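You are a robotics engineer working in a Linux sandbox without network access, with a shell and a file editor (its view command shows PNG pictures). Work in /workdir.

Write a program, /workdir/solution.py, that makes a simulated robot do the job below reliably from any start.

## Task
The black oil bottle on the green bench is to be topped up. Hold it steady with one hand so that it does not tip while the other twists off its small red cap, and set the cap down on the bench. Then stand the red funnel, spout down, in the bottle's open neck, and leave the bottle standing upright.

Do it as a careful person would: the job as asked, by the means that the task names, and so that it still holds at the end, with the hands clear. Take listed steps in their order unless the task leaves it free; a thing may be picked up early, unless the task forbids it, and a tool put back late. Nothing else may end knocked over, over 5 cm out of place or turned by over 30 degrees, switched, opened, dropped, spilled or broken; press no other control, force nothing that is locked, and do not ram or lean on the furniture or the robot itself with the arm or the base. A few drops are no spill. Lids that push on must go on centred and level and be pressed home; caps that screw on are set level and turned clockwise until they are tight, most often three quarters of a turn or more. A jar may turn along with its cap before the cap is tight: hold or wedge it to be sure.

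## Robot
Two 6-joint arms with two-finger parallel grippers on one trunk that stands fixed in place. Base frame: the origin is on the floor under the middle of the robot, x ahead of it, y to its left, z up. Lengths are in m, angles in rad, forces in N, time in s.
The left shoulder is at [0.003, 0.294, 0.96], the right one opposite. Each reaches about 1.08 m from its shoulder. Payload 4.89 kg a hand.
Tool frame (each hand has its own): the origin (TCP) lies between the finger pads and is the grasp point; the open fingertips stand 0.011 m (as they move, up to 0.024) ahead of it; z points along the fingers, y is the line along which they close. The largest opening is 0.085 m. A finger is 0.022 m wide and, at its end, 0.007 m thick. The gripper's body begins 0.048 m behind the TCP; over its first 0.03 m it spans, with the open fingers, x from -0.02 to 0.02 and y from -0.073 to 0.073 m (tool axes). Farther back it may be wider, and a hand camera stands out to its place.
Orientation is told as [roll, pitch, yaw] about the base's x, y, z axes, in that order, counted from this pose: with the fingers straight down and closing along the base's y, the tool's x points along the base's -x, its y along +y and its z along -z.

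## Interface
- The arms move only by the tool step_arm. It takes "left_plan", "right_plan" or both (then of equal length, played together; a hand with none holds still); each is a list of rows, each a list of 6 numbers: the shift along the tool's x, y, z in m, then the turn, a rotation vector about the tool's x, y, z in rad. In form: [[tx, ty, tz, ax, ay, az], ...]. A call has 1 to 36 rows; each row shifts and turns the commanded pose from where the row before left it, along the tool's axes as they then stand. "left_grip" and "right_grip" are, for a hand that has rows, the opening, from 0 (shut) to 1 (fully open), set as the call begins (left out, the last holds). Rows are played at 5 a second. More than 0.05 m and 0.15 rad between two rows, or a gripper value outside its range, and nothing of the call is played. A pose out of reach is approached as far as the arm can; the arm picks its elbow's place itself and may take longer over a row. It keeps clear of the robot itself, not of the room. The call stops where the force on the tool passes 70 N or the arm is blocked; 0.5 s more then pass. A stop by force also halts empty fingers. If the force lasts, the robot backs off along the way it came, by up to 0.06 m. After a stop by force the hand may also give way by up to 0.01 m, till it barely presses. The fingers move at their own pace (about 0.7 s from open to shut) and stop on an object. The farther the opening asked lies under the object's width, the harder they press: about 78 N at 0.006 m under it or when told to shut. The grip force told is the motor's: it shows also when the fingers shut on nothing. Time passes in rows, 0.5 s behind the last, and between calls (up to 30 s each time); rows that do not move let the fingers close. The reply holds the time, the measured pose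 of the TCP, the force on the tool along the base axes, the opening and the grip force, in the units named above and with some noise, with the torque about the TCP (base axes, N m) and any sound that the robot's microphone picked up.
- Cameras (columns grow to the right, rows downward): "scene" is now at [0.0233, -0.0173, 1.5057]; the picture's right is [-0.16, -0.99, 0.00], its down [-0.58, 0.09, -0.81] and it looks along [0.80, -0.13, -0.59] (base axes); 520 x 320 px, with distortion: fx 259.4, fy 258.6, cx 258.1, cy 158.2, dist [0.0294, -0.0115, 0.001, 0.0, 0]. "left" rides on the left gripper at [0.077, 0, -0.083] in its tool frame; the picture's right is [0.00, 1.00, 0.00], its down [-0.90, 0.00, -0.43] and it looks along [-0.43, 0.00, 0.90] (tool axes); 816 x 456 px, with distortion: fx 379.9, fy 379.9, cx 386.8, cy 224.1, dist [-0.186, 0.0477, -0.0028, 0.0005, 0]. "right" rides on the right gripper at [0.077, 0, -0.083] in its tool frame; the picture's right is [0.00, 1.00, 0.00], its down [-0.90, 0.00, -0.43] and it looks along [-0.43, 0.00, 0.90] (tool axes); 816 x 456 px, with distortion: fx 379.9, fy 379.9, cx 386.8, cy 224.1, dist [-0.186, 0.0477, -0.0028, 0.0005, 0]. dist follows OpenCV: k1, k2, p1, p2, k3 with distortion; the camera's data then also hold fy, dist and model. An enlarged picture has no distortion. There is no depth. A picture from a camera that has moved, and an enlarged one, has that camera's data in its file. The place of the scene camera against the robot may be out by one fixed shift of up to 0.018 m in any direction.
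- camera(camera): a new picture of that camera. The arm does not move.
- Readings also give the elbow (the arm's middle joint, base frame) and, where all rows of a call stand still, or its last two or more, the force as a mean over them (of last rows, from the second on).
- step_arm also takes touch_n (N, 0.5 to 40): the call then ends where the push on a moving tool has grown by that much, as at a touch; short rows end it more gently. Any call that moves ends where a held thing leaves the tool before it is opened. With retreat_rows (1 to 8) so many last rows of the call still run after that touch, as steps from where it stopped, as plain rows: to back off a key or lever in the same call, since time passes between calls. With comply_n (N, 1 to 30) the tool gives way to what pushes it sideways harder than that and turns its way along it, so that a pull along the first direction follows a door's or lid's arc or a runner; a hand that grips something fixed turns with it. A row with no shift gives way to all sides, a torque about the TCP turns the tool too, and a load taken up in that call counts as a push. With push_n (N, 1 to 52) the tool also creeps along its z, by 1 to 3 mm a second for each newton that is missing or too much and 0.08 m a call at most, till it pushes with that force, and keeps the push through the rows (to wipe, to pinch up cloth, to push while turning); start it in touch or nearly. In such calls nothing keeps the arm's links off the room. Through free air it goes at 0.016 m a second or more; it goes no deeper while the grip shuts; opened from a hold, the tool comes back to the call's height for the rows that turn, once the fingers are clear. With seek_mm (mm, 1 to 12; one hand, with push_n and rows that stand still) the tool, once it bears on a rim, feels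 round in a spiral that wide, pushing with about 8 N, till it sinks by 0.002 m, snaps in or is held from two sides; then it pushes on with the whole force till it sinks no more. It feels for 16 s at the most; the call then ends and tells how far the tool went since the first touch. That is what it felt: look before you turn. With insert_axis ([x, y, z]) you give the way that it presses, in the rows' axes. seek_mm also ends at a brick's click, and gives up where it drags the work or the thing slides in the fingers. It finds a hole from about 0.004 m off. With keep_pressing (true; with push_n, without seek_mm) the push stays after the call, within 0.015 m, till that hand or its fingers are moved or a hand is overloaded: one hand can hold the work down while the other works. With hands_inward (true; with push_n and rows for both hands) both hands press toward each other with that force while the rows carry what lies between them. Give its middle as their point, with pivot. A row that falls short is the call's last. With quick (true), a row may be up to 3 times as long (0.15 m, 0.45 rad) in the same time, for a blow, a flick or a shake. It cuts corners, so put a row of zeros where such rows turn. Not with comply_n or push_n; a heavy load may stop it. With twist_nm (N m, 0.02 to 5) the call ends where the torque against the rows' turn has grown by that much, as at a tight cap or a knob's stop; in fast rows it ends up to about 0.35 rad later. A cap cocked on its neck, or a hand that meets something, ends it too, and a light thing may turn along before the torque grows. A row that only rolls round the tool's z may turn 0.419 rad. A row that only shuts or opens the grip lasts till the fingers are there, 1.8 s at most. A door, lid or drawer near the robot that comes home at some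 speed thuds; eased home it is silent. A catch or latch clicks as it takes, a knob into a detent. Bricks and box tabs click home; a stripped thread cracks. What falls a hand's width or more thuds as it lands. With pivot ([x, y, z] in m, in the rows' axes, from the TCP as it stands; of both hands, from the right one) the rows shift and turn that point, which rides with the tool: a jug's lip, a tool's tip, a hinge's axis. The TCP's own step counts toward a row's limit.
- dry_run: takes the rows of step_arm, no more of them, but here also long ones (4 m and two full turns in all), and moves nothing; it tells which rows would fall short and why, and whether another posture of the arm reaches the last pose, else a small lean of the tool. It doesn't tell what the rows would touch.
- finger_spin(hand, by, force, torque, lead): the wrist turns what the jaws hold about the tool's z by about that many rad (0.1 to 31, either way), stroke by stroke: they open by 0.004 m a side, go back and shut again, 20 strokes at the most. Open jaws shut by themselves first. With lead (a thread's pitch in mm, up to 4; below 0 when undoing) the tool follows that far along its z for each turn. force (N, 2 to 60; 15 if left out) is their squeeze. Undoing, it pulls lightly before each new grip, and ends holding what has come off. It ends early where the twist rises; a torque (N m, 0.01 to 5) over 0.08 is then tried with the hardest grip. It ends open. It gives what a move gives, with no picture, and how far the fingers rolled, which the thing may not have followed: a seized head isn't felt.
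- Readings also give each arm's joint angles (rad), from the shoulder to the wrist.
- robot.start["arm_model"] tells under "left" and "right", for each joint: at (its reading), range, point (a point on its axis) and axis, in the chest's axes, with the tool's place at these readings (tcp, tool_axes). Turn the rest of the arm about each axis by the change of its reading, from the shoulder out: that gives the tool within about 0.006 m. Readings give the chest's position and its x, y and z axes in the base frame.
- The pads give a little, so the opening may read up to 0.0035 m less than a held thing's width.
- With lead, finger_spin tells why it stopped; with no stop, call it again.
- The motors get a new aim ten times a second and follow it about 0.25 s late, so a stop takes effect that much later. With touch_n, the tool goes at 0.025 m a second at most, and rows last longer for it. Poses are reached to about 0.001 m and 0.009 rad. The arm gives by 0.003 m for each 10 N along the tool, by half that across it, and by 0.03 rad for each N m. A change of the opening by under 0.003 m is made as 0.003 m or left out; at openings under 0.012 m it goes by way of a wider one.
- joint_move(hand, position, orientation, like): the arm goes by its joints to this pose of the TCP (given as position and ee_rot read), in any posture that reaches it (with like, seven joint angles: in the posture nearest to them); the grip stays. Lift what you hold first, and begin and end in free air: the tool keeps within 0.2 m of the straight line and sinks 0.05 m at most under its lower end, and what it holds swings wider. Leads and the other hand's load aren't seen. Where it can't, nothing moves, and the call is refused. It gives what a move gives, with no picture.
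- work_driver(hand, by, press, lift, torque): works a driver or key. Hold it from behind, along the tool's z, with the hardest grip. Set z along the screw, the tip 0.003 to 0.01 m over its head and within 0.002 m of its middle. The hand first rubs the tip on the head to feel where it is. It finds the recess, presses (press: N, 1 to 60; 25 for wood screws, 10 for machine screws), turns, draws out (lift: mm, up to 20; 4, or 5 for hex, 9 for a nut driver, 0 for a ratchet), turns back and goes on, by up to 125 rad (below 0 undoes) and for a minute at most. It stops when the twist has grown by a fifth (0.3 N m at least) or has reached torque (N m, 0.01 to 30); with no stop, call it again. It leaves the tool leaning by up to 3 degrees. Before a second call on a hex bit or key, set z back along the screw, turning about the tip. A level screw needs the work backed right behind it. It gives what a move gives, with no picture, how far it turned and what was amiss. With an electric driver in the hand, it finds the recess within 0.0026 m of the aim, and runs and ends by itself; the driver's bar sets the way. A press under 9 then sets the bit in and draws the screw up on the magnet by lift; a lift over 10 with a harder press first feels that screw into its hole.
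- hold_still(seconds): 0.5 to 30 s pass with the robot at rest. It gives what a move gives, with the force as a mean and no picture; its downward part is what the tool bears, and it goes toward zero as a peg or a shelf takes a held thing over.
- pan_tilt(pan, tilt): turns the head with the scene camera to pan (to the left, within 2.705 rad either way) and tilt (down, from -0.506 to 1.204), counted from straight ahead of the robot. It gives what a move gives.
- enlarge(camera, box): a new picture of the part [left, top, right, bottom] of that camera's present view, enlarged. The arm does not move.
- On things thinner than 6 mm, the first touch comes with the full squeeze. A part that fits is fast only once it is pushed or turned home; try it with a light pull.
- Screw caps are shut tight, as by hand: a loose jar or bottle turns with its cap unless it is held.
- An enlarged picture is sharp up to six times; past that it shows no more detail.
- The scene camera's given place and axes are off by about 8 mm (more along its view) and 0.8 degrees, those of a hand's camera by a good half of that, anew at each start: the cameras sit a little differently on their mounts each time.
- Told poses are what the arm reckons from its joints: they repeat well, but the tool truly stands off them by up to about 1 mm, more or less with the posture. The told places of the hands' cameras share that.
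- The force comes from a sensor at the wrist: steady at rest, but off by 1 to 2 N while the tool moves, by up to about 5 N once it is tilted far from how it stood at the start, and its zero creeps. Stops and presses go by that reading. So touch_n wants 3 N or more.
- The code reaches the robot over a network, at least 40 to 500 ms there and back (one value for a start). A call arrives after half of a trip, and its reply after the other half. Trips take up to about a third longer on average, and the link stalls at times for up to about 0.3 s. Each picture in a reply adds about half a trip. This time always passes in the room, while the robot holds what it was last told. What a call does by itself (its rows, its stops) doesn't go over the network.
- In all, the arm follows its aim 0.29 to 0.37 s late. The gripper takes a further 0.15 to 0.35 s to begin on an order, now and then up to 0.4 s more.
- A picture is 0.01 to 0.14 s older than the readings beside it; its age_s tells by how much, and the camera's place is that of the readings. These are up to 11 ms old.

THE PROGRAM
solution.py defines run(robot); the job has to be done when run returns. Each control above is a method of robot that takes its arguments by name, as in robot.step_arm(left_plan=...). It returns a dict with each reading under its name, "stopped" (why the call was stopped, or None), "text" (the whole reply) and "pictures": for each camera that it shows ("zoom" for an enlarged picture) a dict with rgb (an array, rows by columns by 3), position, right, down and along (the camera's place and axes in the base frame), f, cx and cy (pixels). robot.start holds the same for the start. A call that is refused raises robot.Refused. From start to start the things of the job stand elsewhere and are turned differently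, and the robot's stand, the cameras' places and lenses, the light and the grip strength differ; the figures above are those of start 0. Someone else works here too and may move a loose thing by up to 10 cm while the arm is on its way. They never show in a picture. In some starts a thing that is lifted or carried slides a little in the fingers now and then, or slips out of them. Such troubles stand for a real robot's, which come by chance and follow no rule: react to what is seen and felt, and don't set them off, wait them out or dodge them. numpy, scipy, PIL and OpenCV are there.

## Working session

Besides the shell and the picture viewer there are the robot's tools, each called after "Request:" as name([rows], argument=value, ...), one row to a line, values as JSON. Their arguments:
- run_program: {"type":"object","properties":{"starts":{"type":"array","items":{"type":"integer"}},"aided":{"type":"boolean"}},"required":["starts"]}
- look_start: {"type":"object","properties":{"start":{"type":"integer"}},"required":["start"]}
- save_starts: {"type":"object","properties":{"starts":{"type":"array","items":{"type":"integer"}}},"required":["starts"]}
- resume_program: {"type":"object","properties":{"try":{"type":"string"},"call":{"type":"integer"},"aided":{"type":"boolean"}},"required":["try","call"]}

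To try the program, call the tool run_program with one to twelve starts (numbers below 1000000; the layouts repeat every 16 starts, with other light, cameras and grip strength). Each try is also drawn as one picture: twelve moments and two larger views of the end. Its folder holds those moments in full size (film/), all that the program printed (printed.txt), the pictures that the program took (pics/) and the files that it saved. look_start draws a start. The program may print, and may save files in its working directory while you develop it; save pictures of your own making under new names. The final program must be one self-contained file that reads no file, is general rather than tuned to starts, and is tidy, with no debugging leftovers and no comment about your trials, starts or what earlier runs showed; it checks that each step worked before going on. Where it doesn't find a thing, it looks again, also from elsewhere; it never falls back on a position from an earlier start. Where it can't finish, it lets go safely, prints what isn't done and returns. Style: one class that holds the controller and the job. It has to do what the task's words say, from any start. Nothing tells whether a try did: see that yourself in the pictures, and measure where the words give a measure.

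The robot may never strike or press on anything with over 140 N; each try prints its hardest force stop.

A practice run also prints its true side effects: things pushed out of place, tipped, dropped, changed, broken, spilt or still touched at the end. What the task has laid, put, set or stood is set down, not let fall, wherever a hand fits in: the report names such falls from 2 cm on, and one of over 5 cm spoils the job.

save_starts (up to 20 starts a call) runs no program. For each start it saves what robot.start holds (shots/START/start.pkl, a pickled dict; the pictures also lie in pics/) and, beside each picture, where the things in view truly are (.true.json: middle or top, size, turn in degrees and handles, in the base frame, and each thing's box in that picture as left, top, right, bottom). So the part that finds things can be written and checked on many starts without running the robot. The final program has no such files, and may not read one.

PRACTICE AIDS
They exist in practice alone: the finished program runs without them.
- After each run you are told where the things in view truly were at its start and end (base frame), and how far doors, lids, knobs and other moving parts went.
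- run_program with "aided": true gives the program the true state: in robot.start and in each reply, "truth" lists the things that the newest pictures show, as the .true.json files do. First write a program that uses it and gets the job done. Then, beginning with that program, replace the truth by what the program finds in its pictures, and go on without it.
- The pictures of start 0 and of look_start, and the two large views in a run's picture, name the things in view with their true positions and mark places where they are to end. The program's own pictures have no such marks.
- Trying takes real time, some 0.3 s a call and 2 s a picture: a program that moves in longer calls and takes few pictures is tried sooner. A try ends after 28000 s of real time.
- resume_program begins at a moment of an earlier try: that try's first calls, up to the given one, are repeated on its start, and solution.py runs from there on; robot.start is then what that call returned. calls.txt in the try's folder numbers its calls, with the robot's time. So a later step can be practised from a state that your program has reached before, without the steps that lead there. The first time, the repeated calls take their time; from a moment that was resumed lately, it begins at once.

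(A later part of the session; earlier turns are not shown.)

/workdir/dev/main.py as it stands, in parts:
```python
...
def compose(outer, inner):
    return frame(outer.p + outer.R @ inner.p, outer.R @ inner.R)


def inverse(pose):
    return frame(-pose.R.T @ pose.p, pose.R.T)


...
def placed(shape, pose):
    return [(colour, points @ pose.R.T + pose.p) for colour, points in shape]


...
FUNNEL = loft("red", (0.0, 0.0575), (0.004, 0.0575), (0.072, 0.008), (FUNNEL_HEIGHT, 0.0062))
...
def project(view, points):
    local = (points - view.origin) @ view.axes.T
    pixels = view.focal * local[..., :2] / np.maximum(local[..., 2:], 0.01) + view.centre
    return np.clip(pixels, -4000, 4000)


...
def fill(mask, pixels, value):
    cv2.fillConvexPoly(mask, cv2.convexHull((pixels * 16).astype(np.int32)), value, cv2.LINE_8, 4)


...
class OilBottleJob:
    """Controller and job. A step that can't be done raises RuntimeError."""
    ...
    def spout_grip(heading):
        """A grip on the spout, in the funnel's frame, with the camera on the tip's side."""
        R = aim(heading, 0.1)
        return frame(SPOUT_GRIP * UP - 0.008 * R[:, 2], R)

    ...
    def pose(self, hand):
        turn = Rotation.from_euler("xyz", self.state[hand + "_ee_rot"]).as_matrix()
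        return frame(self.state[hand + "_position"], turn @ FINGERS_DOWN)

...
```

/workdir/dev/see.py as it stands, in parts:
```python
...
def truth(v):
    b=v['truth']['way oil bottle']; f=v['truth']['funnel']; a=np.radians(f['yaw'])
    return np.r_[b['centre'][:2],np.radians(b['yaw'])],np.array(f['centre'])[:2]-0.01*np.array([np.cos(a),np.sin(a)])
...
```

```bash
cd /workdir && for s in 2; do echo "== $s"; sed -n '/seat_funnel$/,$p' runs/020_start$s/log.txt | grep -v "grip [2-7][0-9] " | cut -c1-210 | head -60; done; for s in 3; do echo "== $s"; cat runs/020_start$s/log.txt | grep -v "grip [2-7][0-9] " | cut -c1-190 | grep -v track_ | head -75; done
```

```text
== 2
 65  121.2  seat_funnel
 65  121.2   survey
 67  124.5    travel -> True left [0.552 0.24  1.351] hd -6 dip 68 q [ 0.09 -0.09  0.    1.25  1.54  1.57 -0.01]
 69  128.2    travel -> True right [ 0.488 -0.246  1.294] hd 6 dip 27 q [ 0.09 -0.24  0.    1.5  -0.78 -1.56 -0.01]
 71  128.2    find_bottle -> [0.795 0.136 0.85 ] c=0.63 err [-0.5  1.9] yaw -0.8
 71  128.2    find_funnel -> [ 0.765 -0.239  0.85 ] c=0.93 err radial -2.9 axial -0.5 tilt 0/0
 71  128.2   spout_in_neck -> (0.376, 0.098)
 71  128.2   pick_funnel
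 71  128.2    plan_funnel_grip -> right [-0.008 -0.001  0.09 ] hd 7 dip 6
 71  128.2    close_in right [-0.008 -0.001  0.09 ] hd 7 dip 6 .. [ 0.765 -0.239  0.85 ] hd 0 dip -90
 73  133.8     travel -> True right [ 0.629 -0.257  0.953] hd 7 dip 6 q [-0.01  0.2   0.    2.24  0.76 -1.43 -0.01]
 74  133.8     track_funnel -> [ 0.73  -0.297  0.85 ] c=0.90 err radial 0.3 axial -0.5 tilt 0/0
 74  133.8    close_in -> False
 74  133.8   pick_funnel -> False
 74  133.8   survey
 76  137.3    travel -> True right [ 0.488 -0.246  1.294] hd 6 dip 27 q [ 0.08 -0.24  0.    1.5  -0.78 -1.55 -0.  ]
 78  137.3    find_bottle -> [0.795 0.136 0.85 ] c=0.63 err [-0.1  2.1] yaw -1.0
 78  137.3    find_funnel -> [ 0.722 -0.312  0.85 ] c=0.93 err radial -3.1 axial -0.5 tilt 0/0
 78  137.3   spout_in_neck -> (0.454, 0.098)
 78  137.3   pick_funnel
 78  137.3    plan_funnel_grip -> right [-0.008  0.     0.09 ] hd 0 dip 6
 78  137.3    close_in right [-0.008  0.     0.09 ] hd 0 dip 6 .. [ 0.722 -0.312  0.85 ] hd 0 dip -90
 80  142.8     travel -> True right [ 0.584 -0.312  0.953] hd 0 dip 6 q [-0.1   0.09  0.    2.38  0.8  -1.48 -0.02]
 81  142.8     track_funnel -> [ 0.72  -0.313  0.85 ] c=0.91 err radial -0.8 axial -0.5 tilt 0/0
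 83  144.8     track_funnel -> [ 0.72  -0.313  0.85 ] c=0.89 err radial -1.0 axial -0.5 tilt 0/0
 85  146.9     track_funnel -> [ 0.722 -0.314  0.85 ] c=0.89 err radial -1.5 axial -0.5 tilt 0/0
 86  148.6    close_in -> True
 88  152.7    . step_arm right grip 0 [ 0.715 -0.315  0.94 ] gap 0.0179 71.4 F [-1.4, 0.1, -1.4]  way[0.795,0.134,0.961]t0 lid[0.796,0.294,0.861]t0 fun[0.726,-0.306,0.913]t0
 88  152.7   pick_funnel -> True
 88  152.7   insert_funnel
 90  155.0    travel -> True left [0.679 0.181 1.237] hd -21 dip 63 q [ 0.13  0.13  0.    1.37  1.96  1.46 -0.22]
 94  167.8    travel -> True right [0.763 0.054 1.121] hd 69 dip -6 q [ 0.18  0.64  0.    1.2   0.47 -0.56 -2.97]
 96  167.8     track_bottle -> [0.797 0.134 0.85 ] c=0.62 err [2.2 0.4] yaw -4.3
 96  167.8    track_funnel_in_hand -> True tip [24.581  0.    14.509] [0.77  0.07  1.224] c=0.00 err radial 0.0 axial 12.4 tilt 180/180
 96  167.8   insert_funnel -> False
 96  167.8   put_down right
 96  167.8    plan_put_down -> [ 0.775 -0.455  0.94 ] hd 0 dip 6
 99  178.3    travel -> True right [ 0.775 -0.455  0.97 ] hd 0 dip 6 q [-0.36  0.41  0.    1.87  0.61 -1.21 -0.04]
100  181.2     . step_arm right  [ 0.775 -0.455  0.939] gap 0.0179 70.6 F [-1.3, 0.2, 0.4] stopped in row 10 (right hand): the force on the tool changed by as much as was asked; the commanded pose now lies on t
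100  181.2    follow -> SHORT right by [ 0.8 -0.1 19.8] rot 0.00
102  184.7    . step_arm right grip 85 [ 0.775 -0.455  0.939] gap 0.0851 0.0 F [-1.3, 0.2, -0.7]  way[0.795,0.134,0.961]t0 lid[0.796,0.294,0.861]t0 fun[0.786,-0.446,0.912]t0
102  184.7   put_down -> True
102  184.7   survey
104  187.1    travel -> True left [0.552 0.24  1.351] hd -6 dip 68 q [ 0.09 -0.08  0.    1.24  1.53  1.57 -0.01]
106  190.8    travel -> True right [ 0.488 -0.246  1.294] hd 6 dip 27 q [ 0.07 -0.25  0.    1.5  -0.79 -1.54 -0.01]
108  190.8    find_bottle -> [0.795 0.136 0.85 ] c=0.64 err [-0.4  2. ] yaw -1.1
108  190.8    find_funnel -> [ 0.783 -0.453  0.85 ] c=0.93 err radial -2.4 axial -0.5 tilt 0/0
108  190.8   spout_in_neck -> (0.589, 0.098)
108  190.8   pick_funnel
108  190.8    plan_funnel_grip -> right [-0.008  0.002  0.09 ] hd -15 dip 6
108  190.8    close_in right [-0.008  0.002  0.09 ] hd -15 dip 6 .. [ 0.783 -0.453  0.85 ] hd 0 dip -90
110  196.6     travel -> True right [ 0.651 -0.418  0.953] hd -15 dip 6 q [-0.2   0.22  0.    2.21  0.76 -1.62  0.  ]
111  196.6     track_funnel -> [ 0.781 -0.454  0.85 ] c=0.92 err radial -0.7 axial -0.5 tilt 0/0
113  198.6     track_funnel -> [ 0.781 -0.454  0.85 ] c=0.90 err radial -1.0 axial -0.5 tilt 0/0
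115  200.7     track_funnel -> [ 0.783 -0.455  0.85 ] c=0.82 err radial -0.8 axial -0.5 tilt 0/0
116  202.3    close_in -> True
118  205.9    . step_arm right grip 0 [ 0.776 -0.453  0.94 ] gap 0.0177 71.9 F [-1.0, 1.9, -0.9]  way[0.795,0.134,0.961]t0 lid[0.796,0.294,0.861]t0 fun[0.787,-0.446,0.913]t0
118  205.9   pick_funnel -> True
118  205.9   insert_funnel
120  208.1    travel -> True left [0.679 0.181 1.237] hd -21 dip 63 q [ 0.12  0.13  0.    1.37  1.97  1.46 -0.22]
== 3
  0    0.0  prepare
  2    1.6   travel -> True left [0.552 0.24  1.351] hd -6 dip 68 q [ 0.09 -0.08  0.    1.24  1.53  1.57 -0.  ]
  2    1.6   set_posture right -1
  4    4.5    travel -> True right [ 0.484 -0.225  1.244] hd 67 dip 29 q [-0.41 -0.44  0.    1.97  1.53  0.5   0.  ]
  5    6.6    . joint_move right  [ 0.484 -0.225  1.476] gap 0.0851 0.0 F [3.8, -7.7, -1.1]  way[0.95,0.07,0.961]t0 fun[0.842,-0.092,0.912]t0
  7   12.2   travel -> True right [ 0.488 -0.246  1.294] hd 6 dip 27 q [ 0.08 -0.24  0.    1.5  -0.78 -1.56 -0.  ]
  8   12.2   calibrate -> left [0.889 3.276 4.064]
  9   12.2   calibrate -> right [-1.573 -4.7   -4.292]
  9   12.2   survey
 11   12.2    find_bottle -> [0.947 0.071 0.85 ] c=0.62 err [-3.2  1.3] yaw -8.8
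 11   12.2    find_funnel -> [ 0.85  -0.091  0.85 ] c=0.83 err radial -2.4 axial -0.5 tilt 0/0
 11   12.2  hold_bottle
 11   12.2   plan_bottle -> (left [-0.03   0.     0.118] hd 0 dip 52, (-0.120, 0.160, 0.220))
 11   12.2   close_in left [-0.03   0.     0.118] hd 0 dip 52 .. [0.947 0.071 0.85 ] hd 0 dip -90
 13   19.2    travel -> True left [0.857 0.006 1.07 ] hd 36 dip 52 q [0.48 0.95 0.   0.57 1.86 2.16 1.  ]
 22   24.3   close_in -> True
 24   27.4   carry_bottle left (-0.120, 0.160, 0.220)
 27   34.4     . step_arm left  [0.816 0.203 0.968] gap 0.0552 46.3 F [1.0, 0.5, -3.7] stopped in row 6 (left hand): the force on the tool changed by as much as was asked; the commanded pose
 27   34.4    follow -> SHORT left by [ 0.3 -0.6  4.2] rot 0.01
 27   34.4   carry_bottle -> True
 29   37.3   . step_arm left grip 85 [0.815 0.204 0.968] gap 0.0851 0.0 F [0.8, -0.4, 1.2]  way[0.831,0.23,0.961]t0 lid[0.831,0.23,1.065]t0 fun[0.842,-0.092,0.912]t0
 30   39.3   survey
 32   42.1    travel -> True left [0.552 0.24  1.351] hd -6 dip 68 q [ 0.09 -0.09  0.    1.25  1.54  1.57 -0.01]
 34   42.1    find_bottle -> [0.829 0.23  0.85 ] c=0.62 err [-2.3  0.2] yaw -5.8
 34   42.1    find_funnel -> [ 0.85  -0.091  0.85 ] c=0.89 err radial -2.2 axial -0.5 tilt 0/0
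 34   42.1   plan_bottle -> (right [-0.02  0.    0.1 ] hd 0 dip -0, None)
 34   42.1   close_in right [-0.02  0.    0.1 ] hd 0 dip -0 .. [0.829 0.23  0.85 ] hd 0 dip -90
 36   48.1    travel -> True right [0.739 0.11  0.95 ] hd 53 dip -0 q [ 0.35  0.76  0.    1.41  0.6  -0.99  0.  ]
 45   53.2   close_in -> True
 49   56.6  twist_cap_off
 51   59.8   travel -> True left [0.836 0.229 1.117] hd -14 dip 90 q [ 0.07  0.82  0.    0.47  1.28  1.57 -0.17]
 52   59.8   centre_on_cap -> [0.835 0.229 0.85 ] way[0.834,0.229,0.962]t0 lid[0.835,0.228,1.066]t0 fun[0.842,-0.092,0.912]t0
 53   62.3    . step_arm left  [0.836 0.23  1.077] gap 0.0851 0.1 F [-0.3, 0.6, 0.3]  way[0.834,0.229,0.962]t0 lid[0.834,0.229,1.066]t0 fun[0.842,-0.092,0.912]t0
 54   62.3   centre_on_cap -> [0.834 0.229 0.85 ] way[0.834,0.229,0.962]t0 lid[0.834,0.229,1.066]t0 fun[0.842,-0.092,0.912]t0
 55   63.5    . step_arm left  [0.834 0.229 1.076] gap 0.0851 0.2 F [-0.1, 0.4, -0.2]  way[0.834,0.229,0.962]t0 lid[0.834,0.229,1.066]t0 fun[0.842,-0.092,0.912]t0
 56   88.9   . finger_spin left  [0.834 0.229 1.085] gap 0.0392 63.9 F [-0.1, 0.0, -0.3] it has come off its thread and is still held way[0.833,0.229,0.962]t0 lid[0.834,0.229,1.073]t0 fun[0.
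 57   91.0    . step_arm left  [0.834 0.229 1.12 ] gap 0.0392 63.6 F [-0.1, -0.2, -0.8]  way[0.833,0.229,0.962]t0 lid[0.834,0.229,1.108]t0 fun[0.842,-0.092,0.912]t0
 57   91.0  set_cap_down
 57   91.0   put_down left
 57   91.0    plan_put_down -> [0.814 0.409 0.873] hd -14 dip 90
 59   98.1    travel -> True left [0.814 0.409 0.903] hd -14 dip 90 q [-0.16  0.71  0.    1.22  1.92  1.57 -0.4 ]
 60  100.8     . step_arm left  [0.815 0.409 0.872] gap 0.0392 62.1 F [-0.4, 0.3, 0.7] stopped in row 10 (left hand): the force on the tool changed by as much as was asked; the commanded pos
 60  100.8    follow -> SHORT left by [ 0.363  0.018 18.9  ] rot 0.01
 62  103.5    . step_arm left grip 85 [0.815 0.409 0.872] gap 0.0851 0.0 F [-0.8, 0.0, 0.2]  way[0.833,0.229,0.962]t0 lid[0.814,0.409,0.861]t0 fun[0.842,-0.092,0.912]t0
 63  105.5   put_down -> True
 64  107.0   . step_arm right grip 85 [0.819 0.211 0.95 ] gap 0.0851 0.1 F [3.0, -6.9, 0.5]  way[0.833,0.229,0.961]t0 lid[0.814,0.409,0.861]t0 fun[0.842,-0.092,0.912]t0
 65  109.0  seat_funnel
 65  109.0   survey
 67  112.2    travel -> True left [0.552 0.24  1.351] hd -6 dip 68 q [ 0.1  -0.08  0.    1.24  1.54  1.58 -0.  ]
 69  115.7    travel -> True right [ 0.488 -0.246  1.294] hd 6 dip 27 q [ 0.08 -0.24  0.    1.49 -0.79 -1.56 -0.01]
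 71  115.7    find_bottle -> [0.831 0.23  0.85 ] c=0.63 err [-1.6  1.3] yaw -4.9
 71  115.7    find_funnel -> [ 0.85 -0.09  0.85] c=0.90 err radial -2.0 axial -0.5 tilt 0/0
 71  115.7   spout_in_neck -> (0.321, 0.098)
 71  115.7   pick_funnel
 71  115.7    plan_funnel_grip -> right [-0.008 -0.002  0.09 ] hd 15 dip 6
 71  115.7    close_in right [-0.008 -0.002  0.09 ] hd 15 dip 6 .. [ 0.85 -0.09  0.85] hd 0 dip -90
 73  120.8     travel -> True right [ 0.717 -0.126  0.953] hd 15 dip 6 q [ 0.22  0.45  0.    1.86  0.64 -1.53 -0.  ]
 79  125.1    close_in -> True
 81  128.6    . step_arm right grip 0 [ 0.846 -0.094  0.94 ] gap 0.0179 65.0 F [2.0, -6.9, -0.1]  way[0.833,0.229,0.961]t0 lid[0.814,0.409,0.861]t0 fun[0.842,-0.092,0.913]t0
 81  128.6   pick_funnel -> True
 81  128.6   insert_funnel
 83  130.5    travel -> True left [0.727 0.298 1.237] hd -33 dip 63 q [-0.13  0.18  0.    1.29  1.85  1.27 -0.64]
 86  138.3    travel -> True right [0.786 0.155 1.121] hd 57 dip -6 q [ 0.37  0.76  0.    1.    0.3  -0.93 -3.01]
 88  138.3   insert_funnel -> False
 88  138.3   put_down right
 88  138.3    plan_put_down -> [ 0.846 -0.234  0.94 ] hd 15 dip 6
 90  145.1    travel -> True right [ 0.846 -0.234  0.97 ] hd 15 dip 6 q [-0.02  0.59  0.    1.58  0.5  -1.3  -0.03]
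 91  146.8     . step_arm right  [ 0.846 -0.234  0.957] gap 0.016 64.3 F [2.2, -6.3, 0.9] stopped in row 6 (right hand): the force on the tool changed by as much as was asked; the commanded 
 91  146.8    follow -> SHORT right by [-0.9  0.  37. ] rot 0.01
 93  149.9    . step_arm right grip 85 [ 0.846 -0.234  0.957] gap 0.0848 0.2 F [1.9, -6.5, 0.3]  way[0.833,0.229,0.961]t0 lid[0.814,0.409,0.861]t0 fun[0.83,-0.236,0.912]t0
 93  149.9   put_down -> True
 93  149.9   survey
 95  151.8    travel -> True left [0.552 0.24  1.351] hd -6 dip 68 q [ 0.09 -0.08  0.    1.25  1.54  1.57 -0.01]
 97  155.0    travel -> True right [ 0.488 -0.246  1.294] hd 6 dip 27 q [ 0.08 -0.24  0.    1.5  -0.79 -1.55 -0.01]
 99  155.0    find_bottle -> [0.831 0.23  0.85 ] c=0.64 err [-1.8  0.7] yaw -5.4
```

```bash
cd /workdir && for s in 2 3; do echo "== $s"; grep -E "in_hand|insert_funnel|RAISED|SHORT|!" runs/020_start$s/log.txt | cut -c1-170 | tail -22; done; for s in 5 7; do echo "== $s"; sed -n '/seat_funnel$/,$p' runs/020_start$s/log.txt | grep -v "grip [2-7][0-9] " | cut -c1-200 | tail -24; done
```

```text
== 2
 60  112.0    follow -> SHORT left by [ 0.147  0.759 19.8  ] rot 0.00
 88  152.7   insert_funnel
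 96  167.8    track_funnel_in_hand -> True tip [24.581  0.    14.509] [0.77  0.07  1.224] c=0.00 err radial 0.0 axial 12.4 tilt 180/180
 96  167.8   insert_funnel -> False
100  181.2    follow -> SHORT right by [ 0.8 -0.1 19.8] rot 0.00
118  205.9   insert_funnel
126  222.0    track_funnel_in_hand -> True tip [23.88  0.   16.07] [0.768 0.07  1.224] c=0.00 err radial 2.7 axial 12.9 tilt 179/180
126  222.0   insert_funnel -> False
130  238.7    follow -> SHORT right by [ 0.2  0.1 20. ] rot 0.00
148  263.3   insert_funnel
155  275.9    track_funnel_in_hand -> True tip [24.718  0.    14.608] [0.768 0.07  1.224] c=0.00 err radial -0.3 axial 12.2 tilt 179/180
155  275.9   insert_funnel -> False
159  289.8    follow -> SHORT right by [ 0.8 -0.2 19.8] rot 0.00
177  313.9   insert_funnel
185  328.7    track_funnel_in_hand -> True tip [24.988  0.    13.65 ] [0.769 0.07  1.223] c=0.00 err radial -2.1 axial 11.2 tilt 179/180
185  328.7   insert_funnel -> False
189  342.5    follow -> SHORT right by [ 0.   0.3 20. ] rot 0.00
207  367.0   insert_funnel
214  378.0    track_funnel_in_hand -> True tip [24.33  -0.    14.825] [0.768 0.07  1.224] c=0.00 err radial -4.0 axial 12.4 tilt 180/180
214  378.0   insert_funnel -> False
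217  389.7    follow -> SHORT right by [ 0.8  0.3 20. ] rot 0.00
219  393.4   seat_funnel RAISED RuntimeError('the funnel does not stand in the neck')
== 3
 91  146.8    follow -> SHORT right by [-0.9  0.  37. ] rot 0.01
109  167.4   insert_funnel
116  177.1    track_funnel_in_hand -> True tip [25.727  0.    14.759] [0.799 0.164 1.221] c=0.00 err radial 11.0 axial 10.9 tilt 176/176
116  177.1   insert_funnel -> False
119  186.9    follow -> SHORT right by [ 0.7  1.  38.4] rot 0.01
137  207.7   insert_funnel
144  218.2    track_funnel_in_hand -> True tip [24.465 -0.    14.315] [0.799 0.164 1.221] c=0.00 err radial 11.4 axial 10.8 tilt 177/177
144  218.2   insert_funnel -> False
147  227.8    follow -> SHORT right by [ 0.9  0.3 31.2] rot 0.01
165  248.2   insert_funnel
172  258.0    track_funnel_in_hand -> True tip [23.222  0.    14.086] [0.8   0.165 1.224] c=0.00 err radial 11.8 axial 12.8 tilt 176/176
172  258.0   insert_funnel -> False
175  268.3    follow -> SHORT right by [ 0.5 -0.2 19.7] rot 0.01
193  289.1   insert_funnel
200  298.8    track_funnel_in_hand -> True tip [25.749 -0.    15.276] [0.799 0.165 1.222] c=0.00 err radial 10.2 axial 10.4 tilt 176/176
200  298.8   insert_funnel -> False
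203  307.8    follow -> SHORT right by [ 0.5  0.4 26.7] rot 0.00
221  328.6   insert_funnel
228  338.3    track_funnel_in_hand -> True tip [23.683 -0.    14.775] [0.797 0.165 1.223] c=0.00 err radial 11.2 axial 12.7 tilt 177/177
228  338.3   insert_funnel -> False
231  347.9    follow -> SHORT right by [-0.6  0.4 31.8] rot 0.01
233  351.0   seat_funnel RAISED RuntimeError('the funnel does not stand in the neck')
== 5
102  161.2     track_bottle -> [0.819 0.254 0.85 ] c=0.65 err [ 0.5 -1.9] yaw -5.7
102  161.2    track_funnel_in_hand -> True tip [32.918 -0.     5.691] [0.825 0.248 1.222] c=0.00 err radial -0.3 axial 0.7 tilt 176/177
104  165.4     . step_arm right  [0.816 0.245 1.089] gap 0.018 59.0 F [0.0, -0.3, -1.5]  way[0.818,0.256,0.961]t0 lid[0.816,0.415,0.861]t0 fun[0.83,0.248,1.117]t177
106  165.4     track_bottle -> [0.82  0.253 0.85 ] c=0.65 err [ 1.7 -3.2] yaw -6.3
106  165.4    track_funnel_in_hand -> True tip [33.595  0.     4.287] [0.825 0.251 1.18 ] c=0.00 err radial -0.3 axial 0.4 tilt 176/177
106  165.4    spout_in_neck -> (0.003, 0.017)
114  178.0    . step_arm right grip 85 [0.816 0.245 1.089] gap 0.0853 0.1 F [0.2, -0.6, -1.7]  way[0.818,0.256,0.961]t0 lid[0.816,0.415,0.861]t0 fun[0.827,0.255,1.077]t174
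114  178.0   insert_funnel -> True
115  180.1   survey
117  182.1    travel -> True left [0.552 0.24  1.351] hd -6 dip 68 q [ 0.09 -0.09  0.    1.25  1.54  1.57 -0.01]
120  192.3    travel -> True right [ 0.488 -0.246  1.294] hd 6 dip 27 q [ 0.09 -0.24  0.    1.49 -0.79 -1.56 -0.01]
122  192.3    find_bottle -> [0.819 0.257 0.85 ] c=0.57 err [0.6 1.3] yaw -0.2
122  192.3    find_funnel -> None
124  195.8    travel -> True left [0.602 0.41  1.301] hd -6 dip 68 q [-0.3  -0.09  0.    1.37  1.63  1.43 -0.37]
126  197.8    travel -> True right [ 0.538 -0.416  1.244] hd 6 dip 27 q [-0.6  -0.24  0.    1.65 -0.76 -0.96 -0.37]
128  197.8    find_bottle -> [0.819 0.258 0.85 ] c=0.57 err [0.6 1.7] yaw -2.2
128  197.8    find_funnel -> [0.748 0.306 1.196] c=0.78 err radial 88.3 axial 53.1 tilt 177/174
128  197.8   spout_in_neck -> (0.090, 0.002)
128  197.8   pick_funnel
128  197.8     plan_funnel_grip RAISED RuntimeError("the funnel's spout is out of reach")
128  197.8    pick_funnel RAISED RuntimeError("the funnel's spout is out of reach")
128  197.8   seat_funnel RAISED RuntimeError("the funnel's spout is out of reach")
128  197.8  let_go
128  197.8  END way[0.818,0.256,0.961]t0 lid[0.816,0.415,0.861]t0 fun[0.827,0.255,1.077]t174
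== 7
126  220.7    . step_arm right grip 8 [ 0.884 -0.263  1.113] gap 0.008 0.1 F [-2.4, 2.1, 4.2]  way[0.777,0.295,0.961]t0 lid[0.777,0.475,0.861]t0 fun[0.892,-0.109,0.875]t113
127  222.8    . step_arm right grip 85 [ 0.884 -0.263  1.113] gap 0.0848 0.1 F [-2.5, 2.1, 4.1]  way[0.777,0.295,0.961]t0 lid[0.777,0.475,0.861]t0 fun[0.892,-0.109,0.875]t113
127  222.8   put_down -> False
127  222.8   survey
129  224.9    travel -> True left [0.552 0.24  1.351] hd -6 dip 68 q [ 0.09 -0.09  0.    1.25  1.54  1.57 -0.01]
131  228.1    travel -> True right [ 0.488 -0.246  1.294] hd 6 dip 27 q [ 0.08 -0.24  0.    1.51 -0.78 -1.56 -0.01]
133  228.1    find_bottle -> [0.781 0.299 0.85 ] c=0.57 err [3.8 4.1] yaw 0.8
133  228.1    find_funnel -> None
135  232.1    travel -> True left [0.602 0.41  1.301] hd -6 dip 68 q [-0.3  -0.09  0.    1.38  1.64  1.43 -0.38]
137  234.3    travel -> True right [ 0.538 -0.416  1.244] hd 6 dip 27 q [-0.6  -0.24  0.    1.65 -0.75 -0.96 -0.36]
139  234.3    find_bottle -> [0.771 0.299 0.85 ] c=0.53 err [-5.5  4.4] yaw 0.8
139  234.3    find_funnel -> None
141  238.4    travel -> True left [0.622 0.17  1.291] hd -6 dip 68 q [0.22 0.1  0.   1.22 1.69 1.61 0.11]
143  241.0    travel -> True right [ 0.558 -0.176  1.234] hd 6 dip 27 q [ 0.29 -0.01  0.    1.46 -0.61 -1.74  0.09]
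145  241.0    find_bottle -> [0.782 0.301 0.85 ] c=0.63 err [4.7 6.2] yaw -0.7
145  241.0    find_funnel -> None
147  245.2    travel -> True left [0.502 0.34  1.401] hd -6 dip 68 q [-0.18 -0.21  0.    1.2   1.36  1.46 -0.27]
149  247.7    travel -> True right [ 0.438 -0.346  1.344] hd 6 dip 27 q [-0.59 -0.44  0.    1.49 -1.1  -0.96 -0.37]
151  247.7    find_bottle -> [0.779 0.298 0.85 ] c=0.55 err [2.4 3.1] yaw 4.6
151  247.7    find_funnel -> None
151  247.7    survey RAISED RuntimeError('the funnel is not to be seen')
151  247.7   seat_funnel RAISED RuntimeError('the funnel is not to be seen')
151  247.7  let_go
151  247.7  END way[0.777,0.295,0.961]t0 lid[0.777,0.475,0.861]t0 fun[0.892,-0.109,0.875]t113
```

```bash
cd /workdir && cat > dev/rv.py <<'E'
# replay helpers: rebuild views from runs/NNN/views.pkl and draw outlines
import sys,pickle; sys.path.insert(0,'dev')
from main import *
np.set_printoptions(precision=3,suppress=True,linewidth=170)
class Fake:
    start={}
class Replay:
    def __init__(s,run):
        d=pickle.load(open(f'runs/{run}/views.pkl','rb')); s.kept={k['call']:k for k in d['kept']}
        s.J=OilBottleJob(Fake()); s.J.mount=d['mount']
    def view(s,call):
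        k=s.kept[call]; s.J.state=k['state']; s.J.picture=lambda h:s.kept[call]['picture']; s.truth=k['truth']
        return s.J.view(k['hand'])
    def feed(s,*calls):
        # the next looks of the job return these pictures
        s.J.state=s.kept[calls[0]]['state']; by={s.kept[c]['hand']:s.kept[c]['picture'] for c in calls}; s.J.picture=lambda h:by[h]
        s.truth={}
        for c in calls: s.truth.update(s.kept[c]['truth'])
def draw(view,*shapes,ev=None):
    im=np.clip(view.rgb,0,255).astype(np.uint8).copy()
    if ev:
        e=view.evidence[ev]; im=np.dstack([np.clip(e,0,1)*255,np.clip(-e,0,1)*255,(view.seen==0)*120]).astype(np.uint8)
    else: im[view.seen==0]=(im[view.seen==0]*.6+np.array([0,0,100])).astype(np.uint8)
    for i,sh in enumerate(shapes):
        m=np.zeros(view.seen.shape,np.uint8)
        for _,p in sh: fill(m,project(view,p),1)
        cv2.drawContours(im,cv2.findContours(m,cv2.RETR_LIST,cv2.CHAIN_APPROX_NONE)[0],-1,[(255,255,0),(0,255,255),(255,0,255)][i%3],1)
    return im
def sheet(ims,cols,name,w=640):
    ims=[cv2.resize(i,(w,int(w*i.shape[0]/i.shape[1])),interpolation=cv2.INTER_AREA) for i in ims]
    h=max(i.shape[0] for i in ims); ims=[np.pad(i,((0,h-i.shape[0]),(0,0),(0,0))) for i in ims]
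    while len(ims)%cols: ims.append(ims[0]*0)
    cv2.imwrite(name,np.vstack([np.hstack(ims[i:i+cols]) for i in range(0,len(ims),cols)])[...,::-1])
E
cat > /tmp/a.py <<'E'
import sys; sys.path.insert(0,'dev')
from rv import *
ims=[]
for run,calls in (('020_start2',(95,96)),('020_start3',(115,116)),('020_start5',(121,122))):
    R=Replay(run)
    for c in calls:
        v=R.view(c); ims.append(draw(v,placed(FUNNEL,compose(R.J.pose('right'),inverse(R.J.spout_grip(0))))))
sheet(ims,2,'/tmp/a.png',700)
E
python3 /tmp/a.py
```

```text
(no output)
```

View /tmp/a.png

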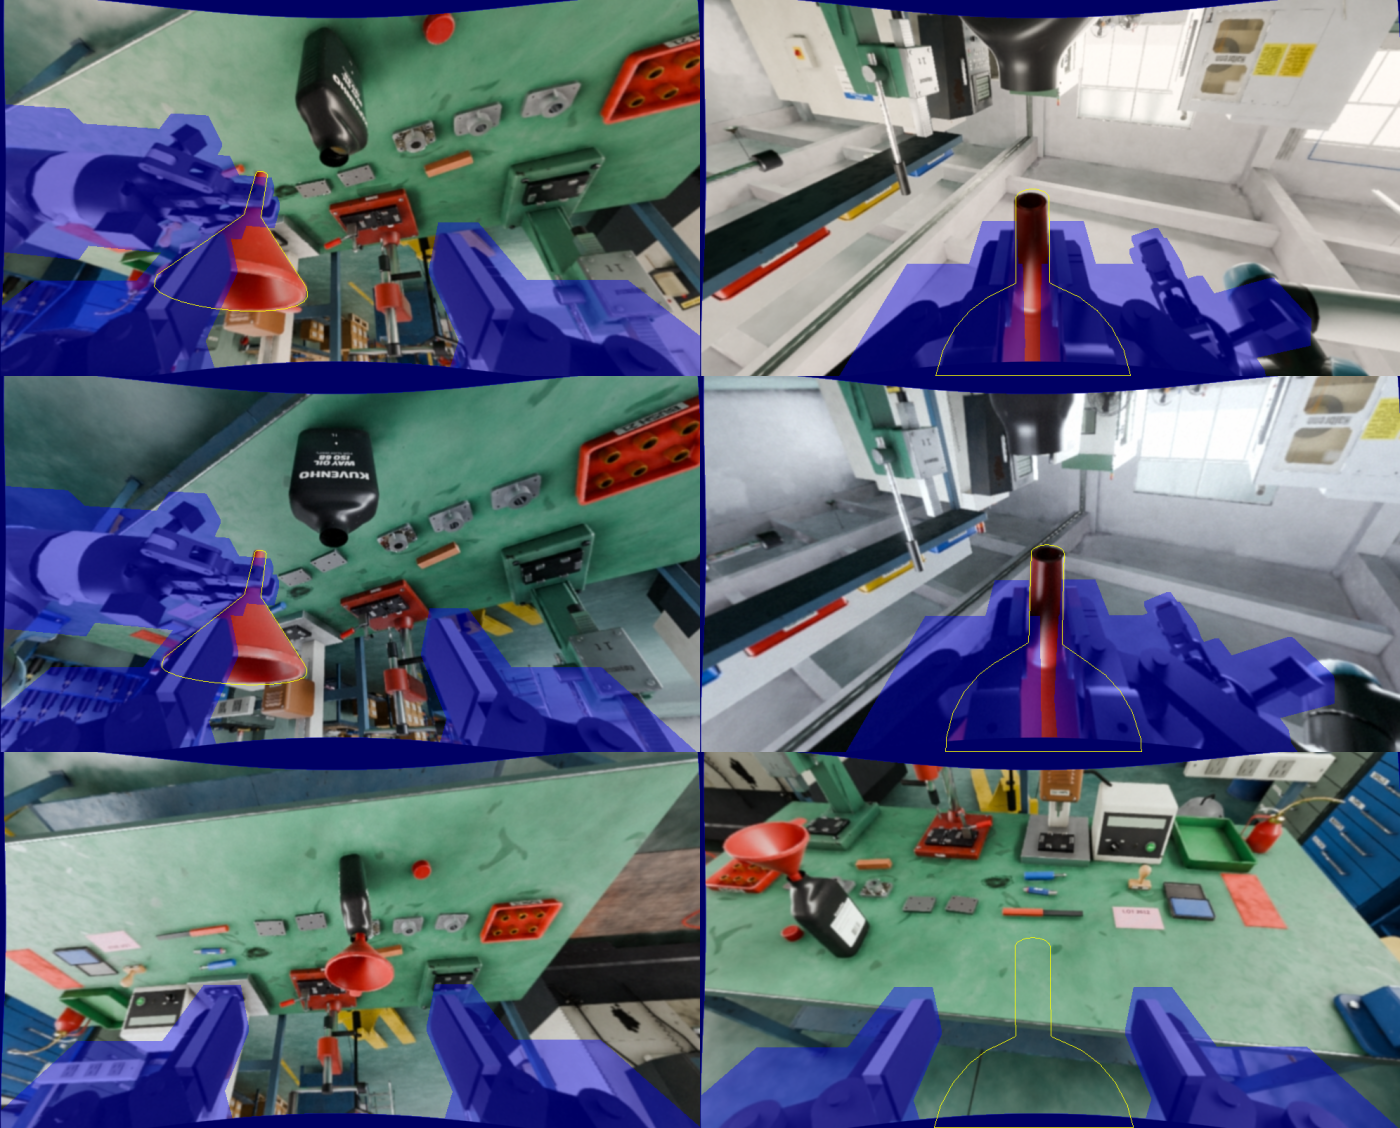

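```bash
cd /workdir && sed -n '/seat_funnel$/,$p' runs/020_start7/log.txt | grep -v "grip [2-7][0-9] " | cut -c1-220 | head -48; sed -n '/hold_bottle$/,/twist_cap_off$/p' runs/020_start4/log.txt | cut -c1-160 | grep -v step_arm
```

```text
 65  123.1  seat_funnel
 65  123.1   survey
 67  126.5    travel -> True left [0.552 0.24  1.351] hd -6 dip 68 q [ 0.09 -0.09  0.    1.25  1.54  1.57 -0.01]
 69  130.5    travel -> True right [ 0.488 -0.246  1.294] hd 6 dip 27 q [ 0.08 -0.24  0.    1.5  -0.78 -1.55 -0.01]
 71  130.5    find_bottle -> [0.781 0.299 0.85 ] c=0.57 err [4.2 3.8] yaw 0.3
 71  130.5    find_funnel -> [ 0.831 -0.223  0.85 ] c=0.85 err radial -1.9 axial -0.5 tilt 0/0
 71  130.5   spout_in_neck -> (0.524, 0.098)
 71  130.5   pick_funnel
 71  130.5    plan_funnel_grip -> right [-0.008 -0.001  0.09 ] hd 7 dip 6
 71  130.5    close_in right [-0.008 -0.001  0.09 ] hd 7 dip 6 .. [ 0.831 -0.223  0.85 ] hd 0 dip -90
 73  136.2     travel -> True right [ 0.695 -0.241  0.953] hd 7 dip 6 q [ 0.04  0.34  0.    2.04  0.71 -1.48 -0.01]
 74  136.2     track_funnel -> [ 0.833 -0.224  0.85 ] c=0.80 err radial -0.2 axial -0.5 tilt 0/0
 76  138.2     track_funnel -> [ 0.833 -0.224  0.85 ] c=0.85 err radial -0.6 axial -0.5 tilt 0/0
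 78  140.2     track_funnel -> [ 0.834 -0.224  0.85 ] c=0.91 err radial 0.7 axial -0.5 tilt 0/0
 79  141.9    close_in -> True
 81  145.5    . step_arm right grip 0 [ 0.827 -0.224  0.94 ] gap 0.018 78.8 F [-2.5, 1.9, 3.8]  way[0.777,0.295,0.961]t0 lid[0.777,0.475,0.861]t0 fun[0.824,-0.22,0.913]t0
 81  145.5   pick_funnel -> True
 81  145.5   insert_funnel
 83  147.8    travel -> True left [0.67  0.355 1.237] hd -27 dip 63 q [-0.24  0.02  0.    1.47  1.86  1.27 -0.65]
 86  156.2    travel -> True right [0.743 0.22  1.121] hd 63 dip -6 q [ 0.45  0.79  0.    0.94  0.29 -0.92 -3.  ]
 88  156.2     track_bottle -> [0.772 0.3   0.85 ] c=0.55 err [-4.7  4.9] yaw 1.9
 88  156.2    track_funnel_in_hand -> True tip [23.85  -0.    14.078] [0.756 0.231 1.226] c=0.00 err radial 11.0 axial 13.4 tilt 176/176
 88  156.2   insert_funnel -> False
 88  156.2   put_down right
 88  156.2    plan_put_down -> [ 0.827 -0.084  0.94 ] hd 8 dip 5
 90  164.8    travel -> True right [ 0.827 -0.084  0.97 ] hd 8 dip 5 q [ 0.3   0.67  0.    1.43  0.44 -1.74  0.01]
 91  166.1     . step_arm right  [ 0.826 -0.085  0.97 ] gap 0.0156 79.0 F [-2.4, 2.1, 4.7] stopped in row 3 (right hand): the force on the tool changed by as much as was asked; the commanded pose now lies on the row's li
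 91  166.1    follow -> SHORT right by [-1.1 -0.5 50.1] rot 0.00
 93  169.7    . step_arm right grip 85 [ 0.826 -0.085  0.97 ] gap 0.0852 0.1 F [-2.4, 2.2, 4.3]  way[0.777,0.295,0.961]t0 lid[0.777,0.475,0.861]t0 fun[0.824,-0.079,0.912]t0
 93  169.7   put_down -> True
 93  169.7   survey
 95  171.9    travel -> True left [0.552 0.24  1.351] hd -6 dip 68 q [ 0.09 -0.09  0.    1.25  1.54  1.57 -0.01]
 97  175.3    travel -> True right [ 0.488 -0.246  1.294] hd 6 dip 27 q [ 0.09 -0.24  0.    1.51 -0.78 -1.56  0.  ]
 99  175.3    find_bottle -> [0.781 0.299 0.85 ] c=0.57 err [4.3 4. ] yaw 1.3
 99  175.3    find_funnel -> [ 0.831 -0.082  0.85 ] c=0.86 err radial -2.3 axial -0.5 tilt 0/0
 99  175.3   spout_in_neck -> (0.385, 0.098)
 99  175.3   pick_funnel
 99  175.3    plan_funnel_grip -> right [-0.008 -0.002  0.09 ] hd 15 dip 6
 99  175.3    close_in right [-0.008 -0.002  0.09 ] hd 15 dip 6 .. [ 0.831 -0.082  0.85 ] hd 0 dip -90
101  181.0     travel -> True right [ 0.698 -0.118  0.953] hd 15 dip 6 q [ 0.24  0.43  0.    1.9   0.66 -1.55 -0.  ]
102  181.0     track_funnel -> [ 0.89  -0.121  0.85 ] c=0.76 err radial -0.1 axial -0.5 tilt 0/0
102  181.0    close_in -> False
102  181.0   pick_funnel -> False
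102  181.0   survey
104  184.8    travel -> True right [ 0.488 -0.246  1.294] hd 6 dip 27 q [ 0.08 -0.24  0.    1.49 -0.79 -1.55 -0.01]
106  184.8    find_bottle -> [0.78  0.299 0.85 ] c=0.57 err [3.5 3.9] yaw 2.0
106  184.8    find_funnel -> [ 0.888 -0.119  0.85 ] c=0.81 err radial -2.3 axial -0.5 tilt 0/0
106  184.8   spout_in_neck -> (0.432, 0.098)
 11   13.0  hold_bottle
 11   13.0   plan_bottle -> (left [ 0.03  -0.     0.118] hd 180 dip 40, (-0.080, -0.020, -0.220))
 11   13.0   close_in left [ 0.03  -0.     0.118] hd 180 dip 40 .. [0.813 0.345 0.85 ] hd 0 dip -90
 13   20.5    travel -> True left [0.814 0.475 1.052] hd -90 dip 40 q [-0.48  0.79  0.    0.79  1.08  0.83 -2.26]
 15   20.5    track_bottle -> [0.809 0.343 0.85 ] c=0.68 err [1.1 1. ] yaw 0.6
 18   22.7    track_bottle -> [0.81  0.343 0.85 ] c=0.61 err [1.5 0.7] yaw 2.5
 21   25.0    track_bottle -> [0.81  0.345 0.85 ] c=0.59 err [1.7 2.8] yaw 2.3
 22   26.8   close_in -> True
 24   30.3   carry_bottle left (-0.080, -0.020, -0.220)
 27   35.9    follow -> SHORT left by [-0.6  0.5  4. ] rot 0.01
 27   35.9   carry_bottle -> True
 30   41.0   survey
 32   44.9    travel -> True left [0.552 0.24  1.351] hd -6 dip 68 q [ 0.09 -0.08  0.    1.24  1.54  1.57 -0.01]
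 34   44.9    find_bottle -> [0.732 0.325 0.85 ] c=0.60 err [5.3 3.2] yaw -6.4
 34   44.9    find_funnel -> [ 0.743 -0.108  0.85 ] c=0.92 err radial 2.4 axial -0.5 tilt 0/0
 34   44.9   plan_bottle -> (right [-0.02  0.    0.1 ] hd 0 dip -0, None)
 34   44.9   close_in right [-0.02  0.    0.1 ] hd 0 dip -0 .. [0.732 0.325 0.85 ] hd 0 dip -90
 36   51.5    travel -> True right [0.695 0.18  0.95 ] hd 76 dip -0 q [ 0.37  0.86  0.    1.21  0.49 -0.62 -0.  ]
 38   51.5    track_bottle -> [0.726 0.323 0.85 ] c=0.66 err [-0.8  0.6] yaw 2.2
 41   53.7    track_bottle -> [0.725 0.322 0.85 ] c=0.70 err [-1.7 -0. ] yaw 3.5
 44   56.0    track_bottle -> [0.728 0.319 0.85 ] c=0.67 err [ 1.2 -3. ] yaw -0.6
 45   57.8   close_in -> True
 49   61.7   track_bottle -> [0.729 0.322 0.85 ] c=0.61 err [ 0.7 -0.3] yaw 1.7
 49   61.7  twist_cap_off
```

View /workdir/runs/020_start7/film.png

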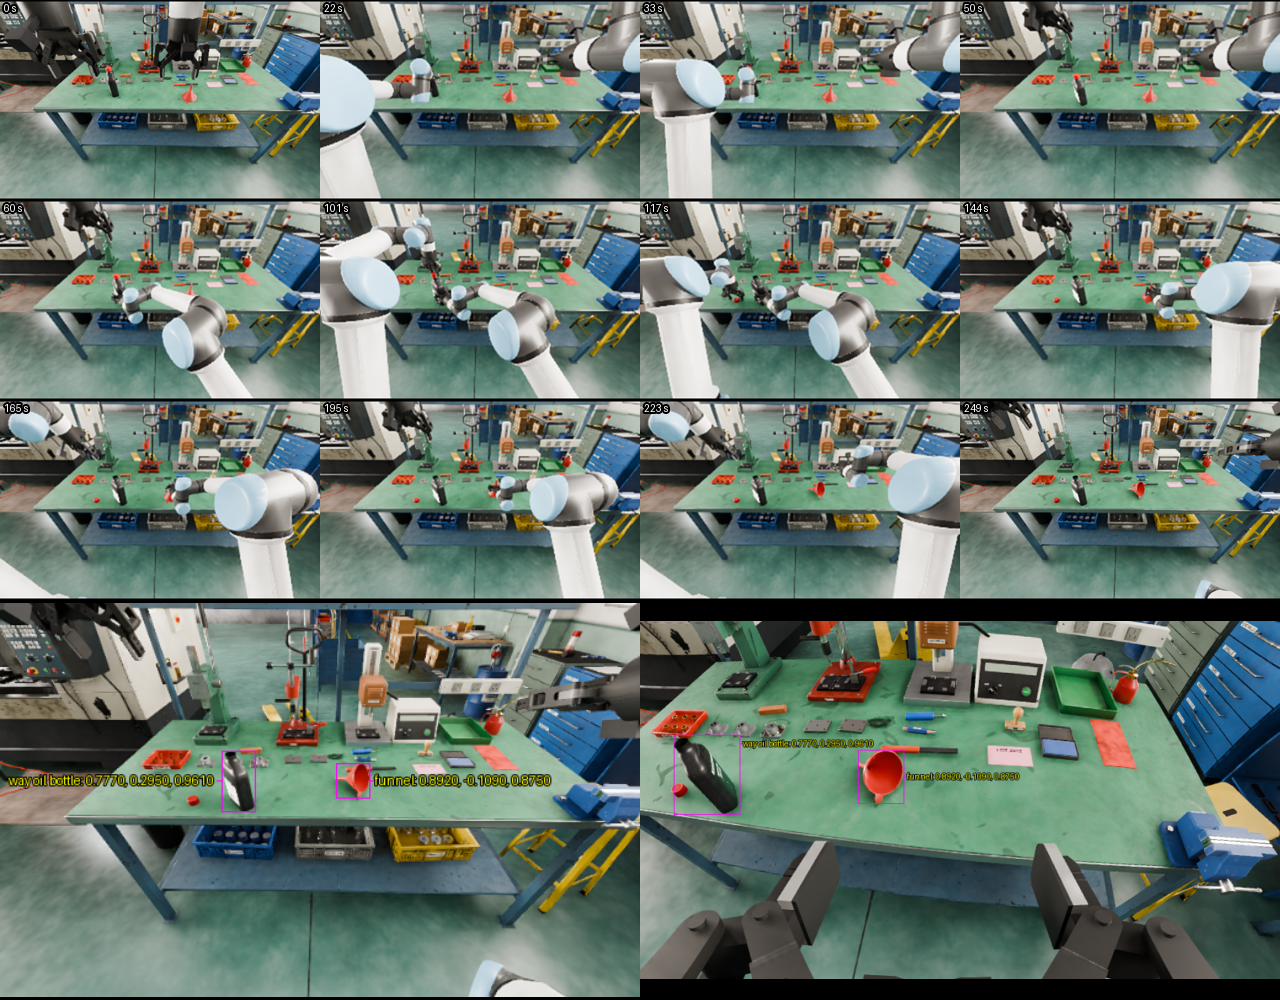

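```bash
cd /workdir && awk '$1>=107 && $1<=127' runs/020_start7/log.txt | cut -c1-260; grep -h -o "grip 0 .* gap [0-9.]* [0-9.]*" runs/020_start*/log.txt | awk '{print $(NF-1), $NF}' | sort | uniq -c
```

```text
108  190.9     travel -> True right [ 0.752 -0.137  0.953] hd 7 dip 6 q [ 0.24  0.52  0.    1.75  0.6  -1.68  0.01]
109  190.9     track_funnel -> [ 0.89 -0.12  0.85] c=0.77 err radial -0.0 axial -0.5 tilt 0/0
111  192.9     track_funnel -> [ 0.89 -0.12  0.85] c=0.84 err radial -0.1 axial -0.5 tilt 0/0
113  194.9     track_funnel -> [ 0.892 -0.12   0.85 ] c=0.93 err radial 1.4 axial -0.5 tilt 0/0
114  196.6    close_in -> True
115  198.5    . step_arm right grip 30 [ 0.884 -0.122  0.94 ] gap 0.0304 0.0 F [-2.4, 2.2, 4.1]  way[0.777,0.295,0.961]t0 lid[0.777,0.475,0.861]t0 fun[0.882,-0.115,0.912]t0
116  200.2    . step_arm right grip 0 [ 0.884 -0.122  0.94 ] gap 0.0177 78.5 F [-2.5, 2.0, 4.0]  way[0.777,0.295,0.961]t0 lid[0.777,0.475,0.861]t0 fun[0.882,-0.116,0.913]t0
116  200.2   pick_funnel -> True
116  200.2   insert_funnel
118  202.6    travel -> True left [0.67  0.355 1.237] hd -27 dip 63 q [-0.24  0.02  0.    1.47  1.86  1.27 -0.65]
121  210.9    travel -> True right [0.743 0.22  1.121] hd 63 dip -6 q [ 0.45  0.79  0.    0.94  0.28 -0.92 -3.  ]
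123  210.9     track_bottle -> [0.772 0.3   0.85 ] c=0.55 err [-4.8  4.8] yaw 1.7
123  210.9    track_funnel_in_hand -> True tip [21.984  0.    14.448] [0.755 0.232 1.225] c=0.00 err radial 10.3 axial 12.7 tilt 176/176
123  210.9   insert_funnel -> False
123  210.9   put_down right
123  210.9    plan_put_down -> [ 0.884 -0.262  0.94 ] hd 7 dip 5
125  218.5      . step_arm right  [ 0.884 -0.263  1.112] gap 0.0 55.5 F [-2.3, 2.4, 3.8] stopped in row 28 (right hand): the held thing left the tool; the commanded pose is now the measured one way[0.777,0.295,0.961]t0 lid[0.777,0.475,0.861]t0 fun[0.935,-0.126
125  218.5     follow -> SHORT right by [ -0.3  -0.6 142.3] rot 0.00
125  218.5    travel -> False right [ 0.884 -0.262  0.97 ] hd 7 dip 5 q [-0.01  0.52  0.    1.29  0.15 -1.43 -0.01]
126  220.7    . step_arm right grip 8 [ 0.884 -0.263  1.113] gap 0.008 0.1 F [-2.4, 2.1, 4.2]  way[0.777,0.295,0.961]t0 lid[0.777,0.475,0.861]t0 fun[0.892,-0.109,0.875]t113
127  222.8    . step_arm right grip 85 [ 0.884 -0.263  1.113] gap 0.0848 0.1 F [-2.5, 2.1, 4.1]  way[0.777,0.295,0.961]t0 lid[0.777,0.475,0.861]t0 fun[0.892,-0.109,0.875]t113
127  222.8   put_down -> False
127  222.8   survey
      1 0.0175 60.3
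      1 0.0175 69.8
      1 0.0176 64.4
      1 0.0177 71.4
      1 0.0177 71.9
      1 0.0177 78.5
      1 0.0179 60.5
      1 0.0179 64.3
      1 0.0179 64.8
      2 0.0179 65.0
      1 0.0179 65.1
      1 0.0179 71.4
      1 0.0179 71.9
      1 0.0179 72.3
      1 0.018 58.7
      1 0.018 68.9
      1 0.018 78.8
      1 0.0181 69.7
      1 0.0181 77.8
```

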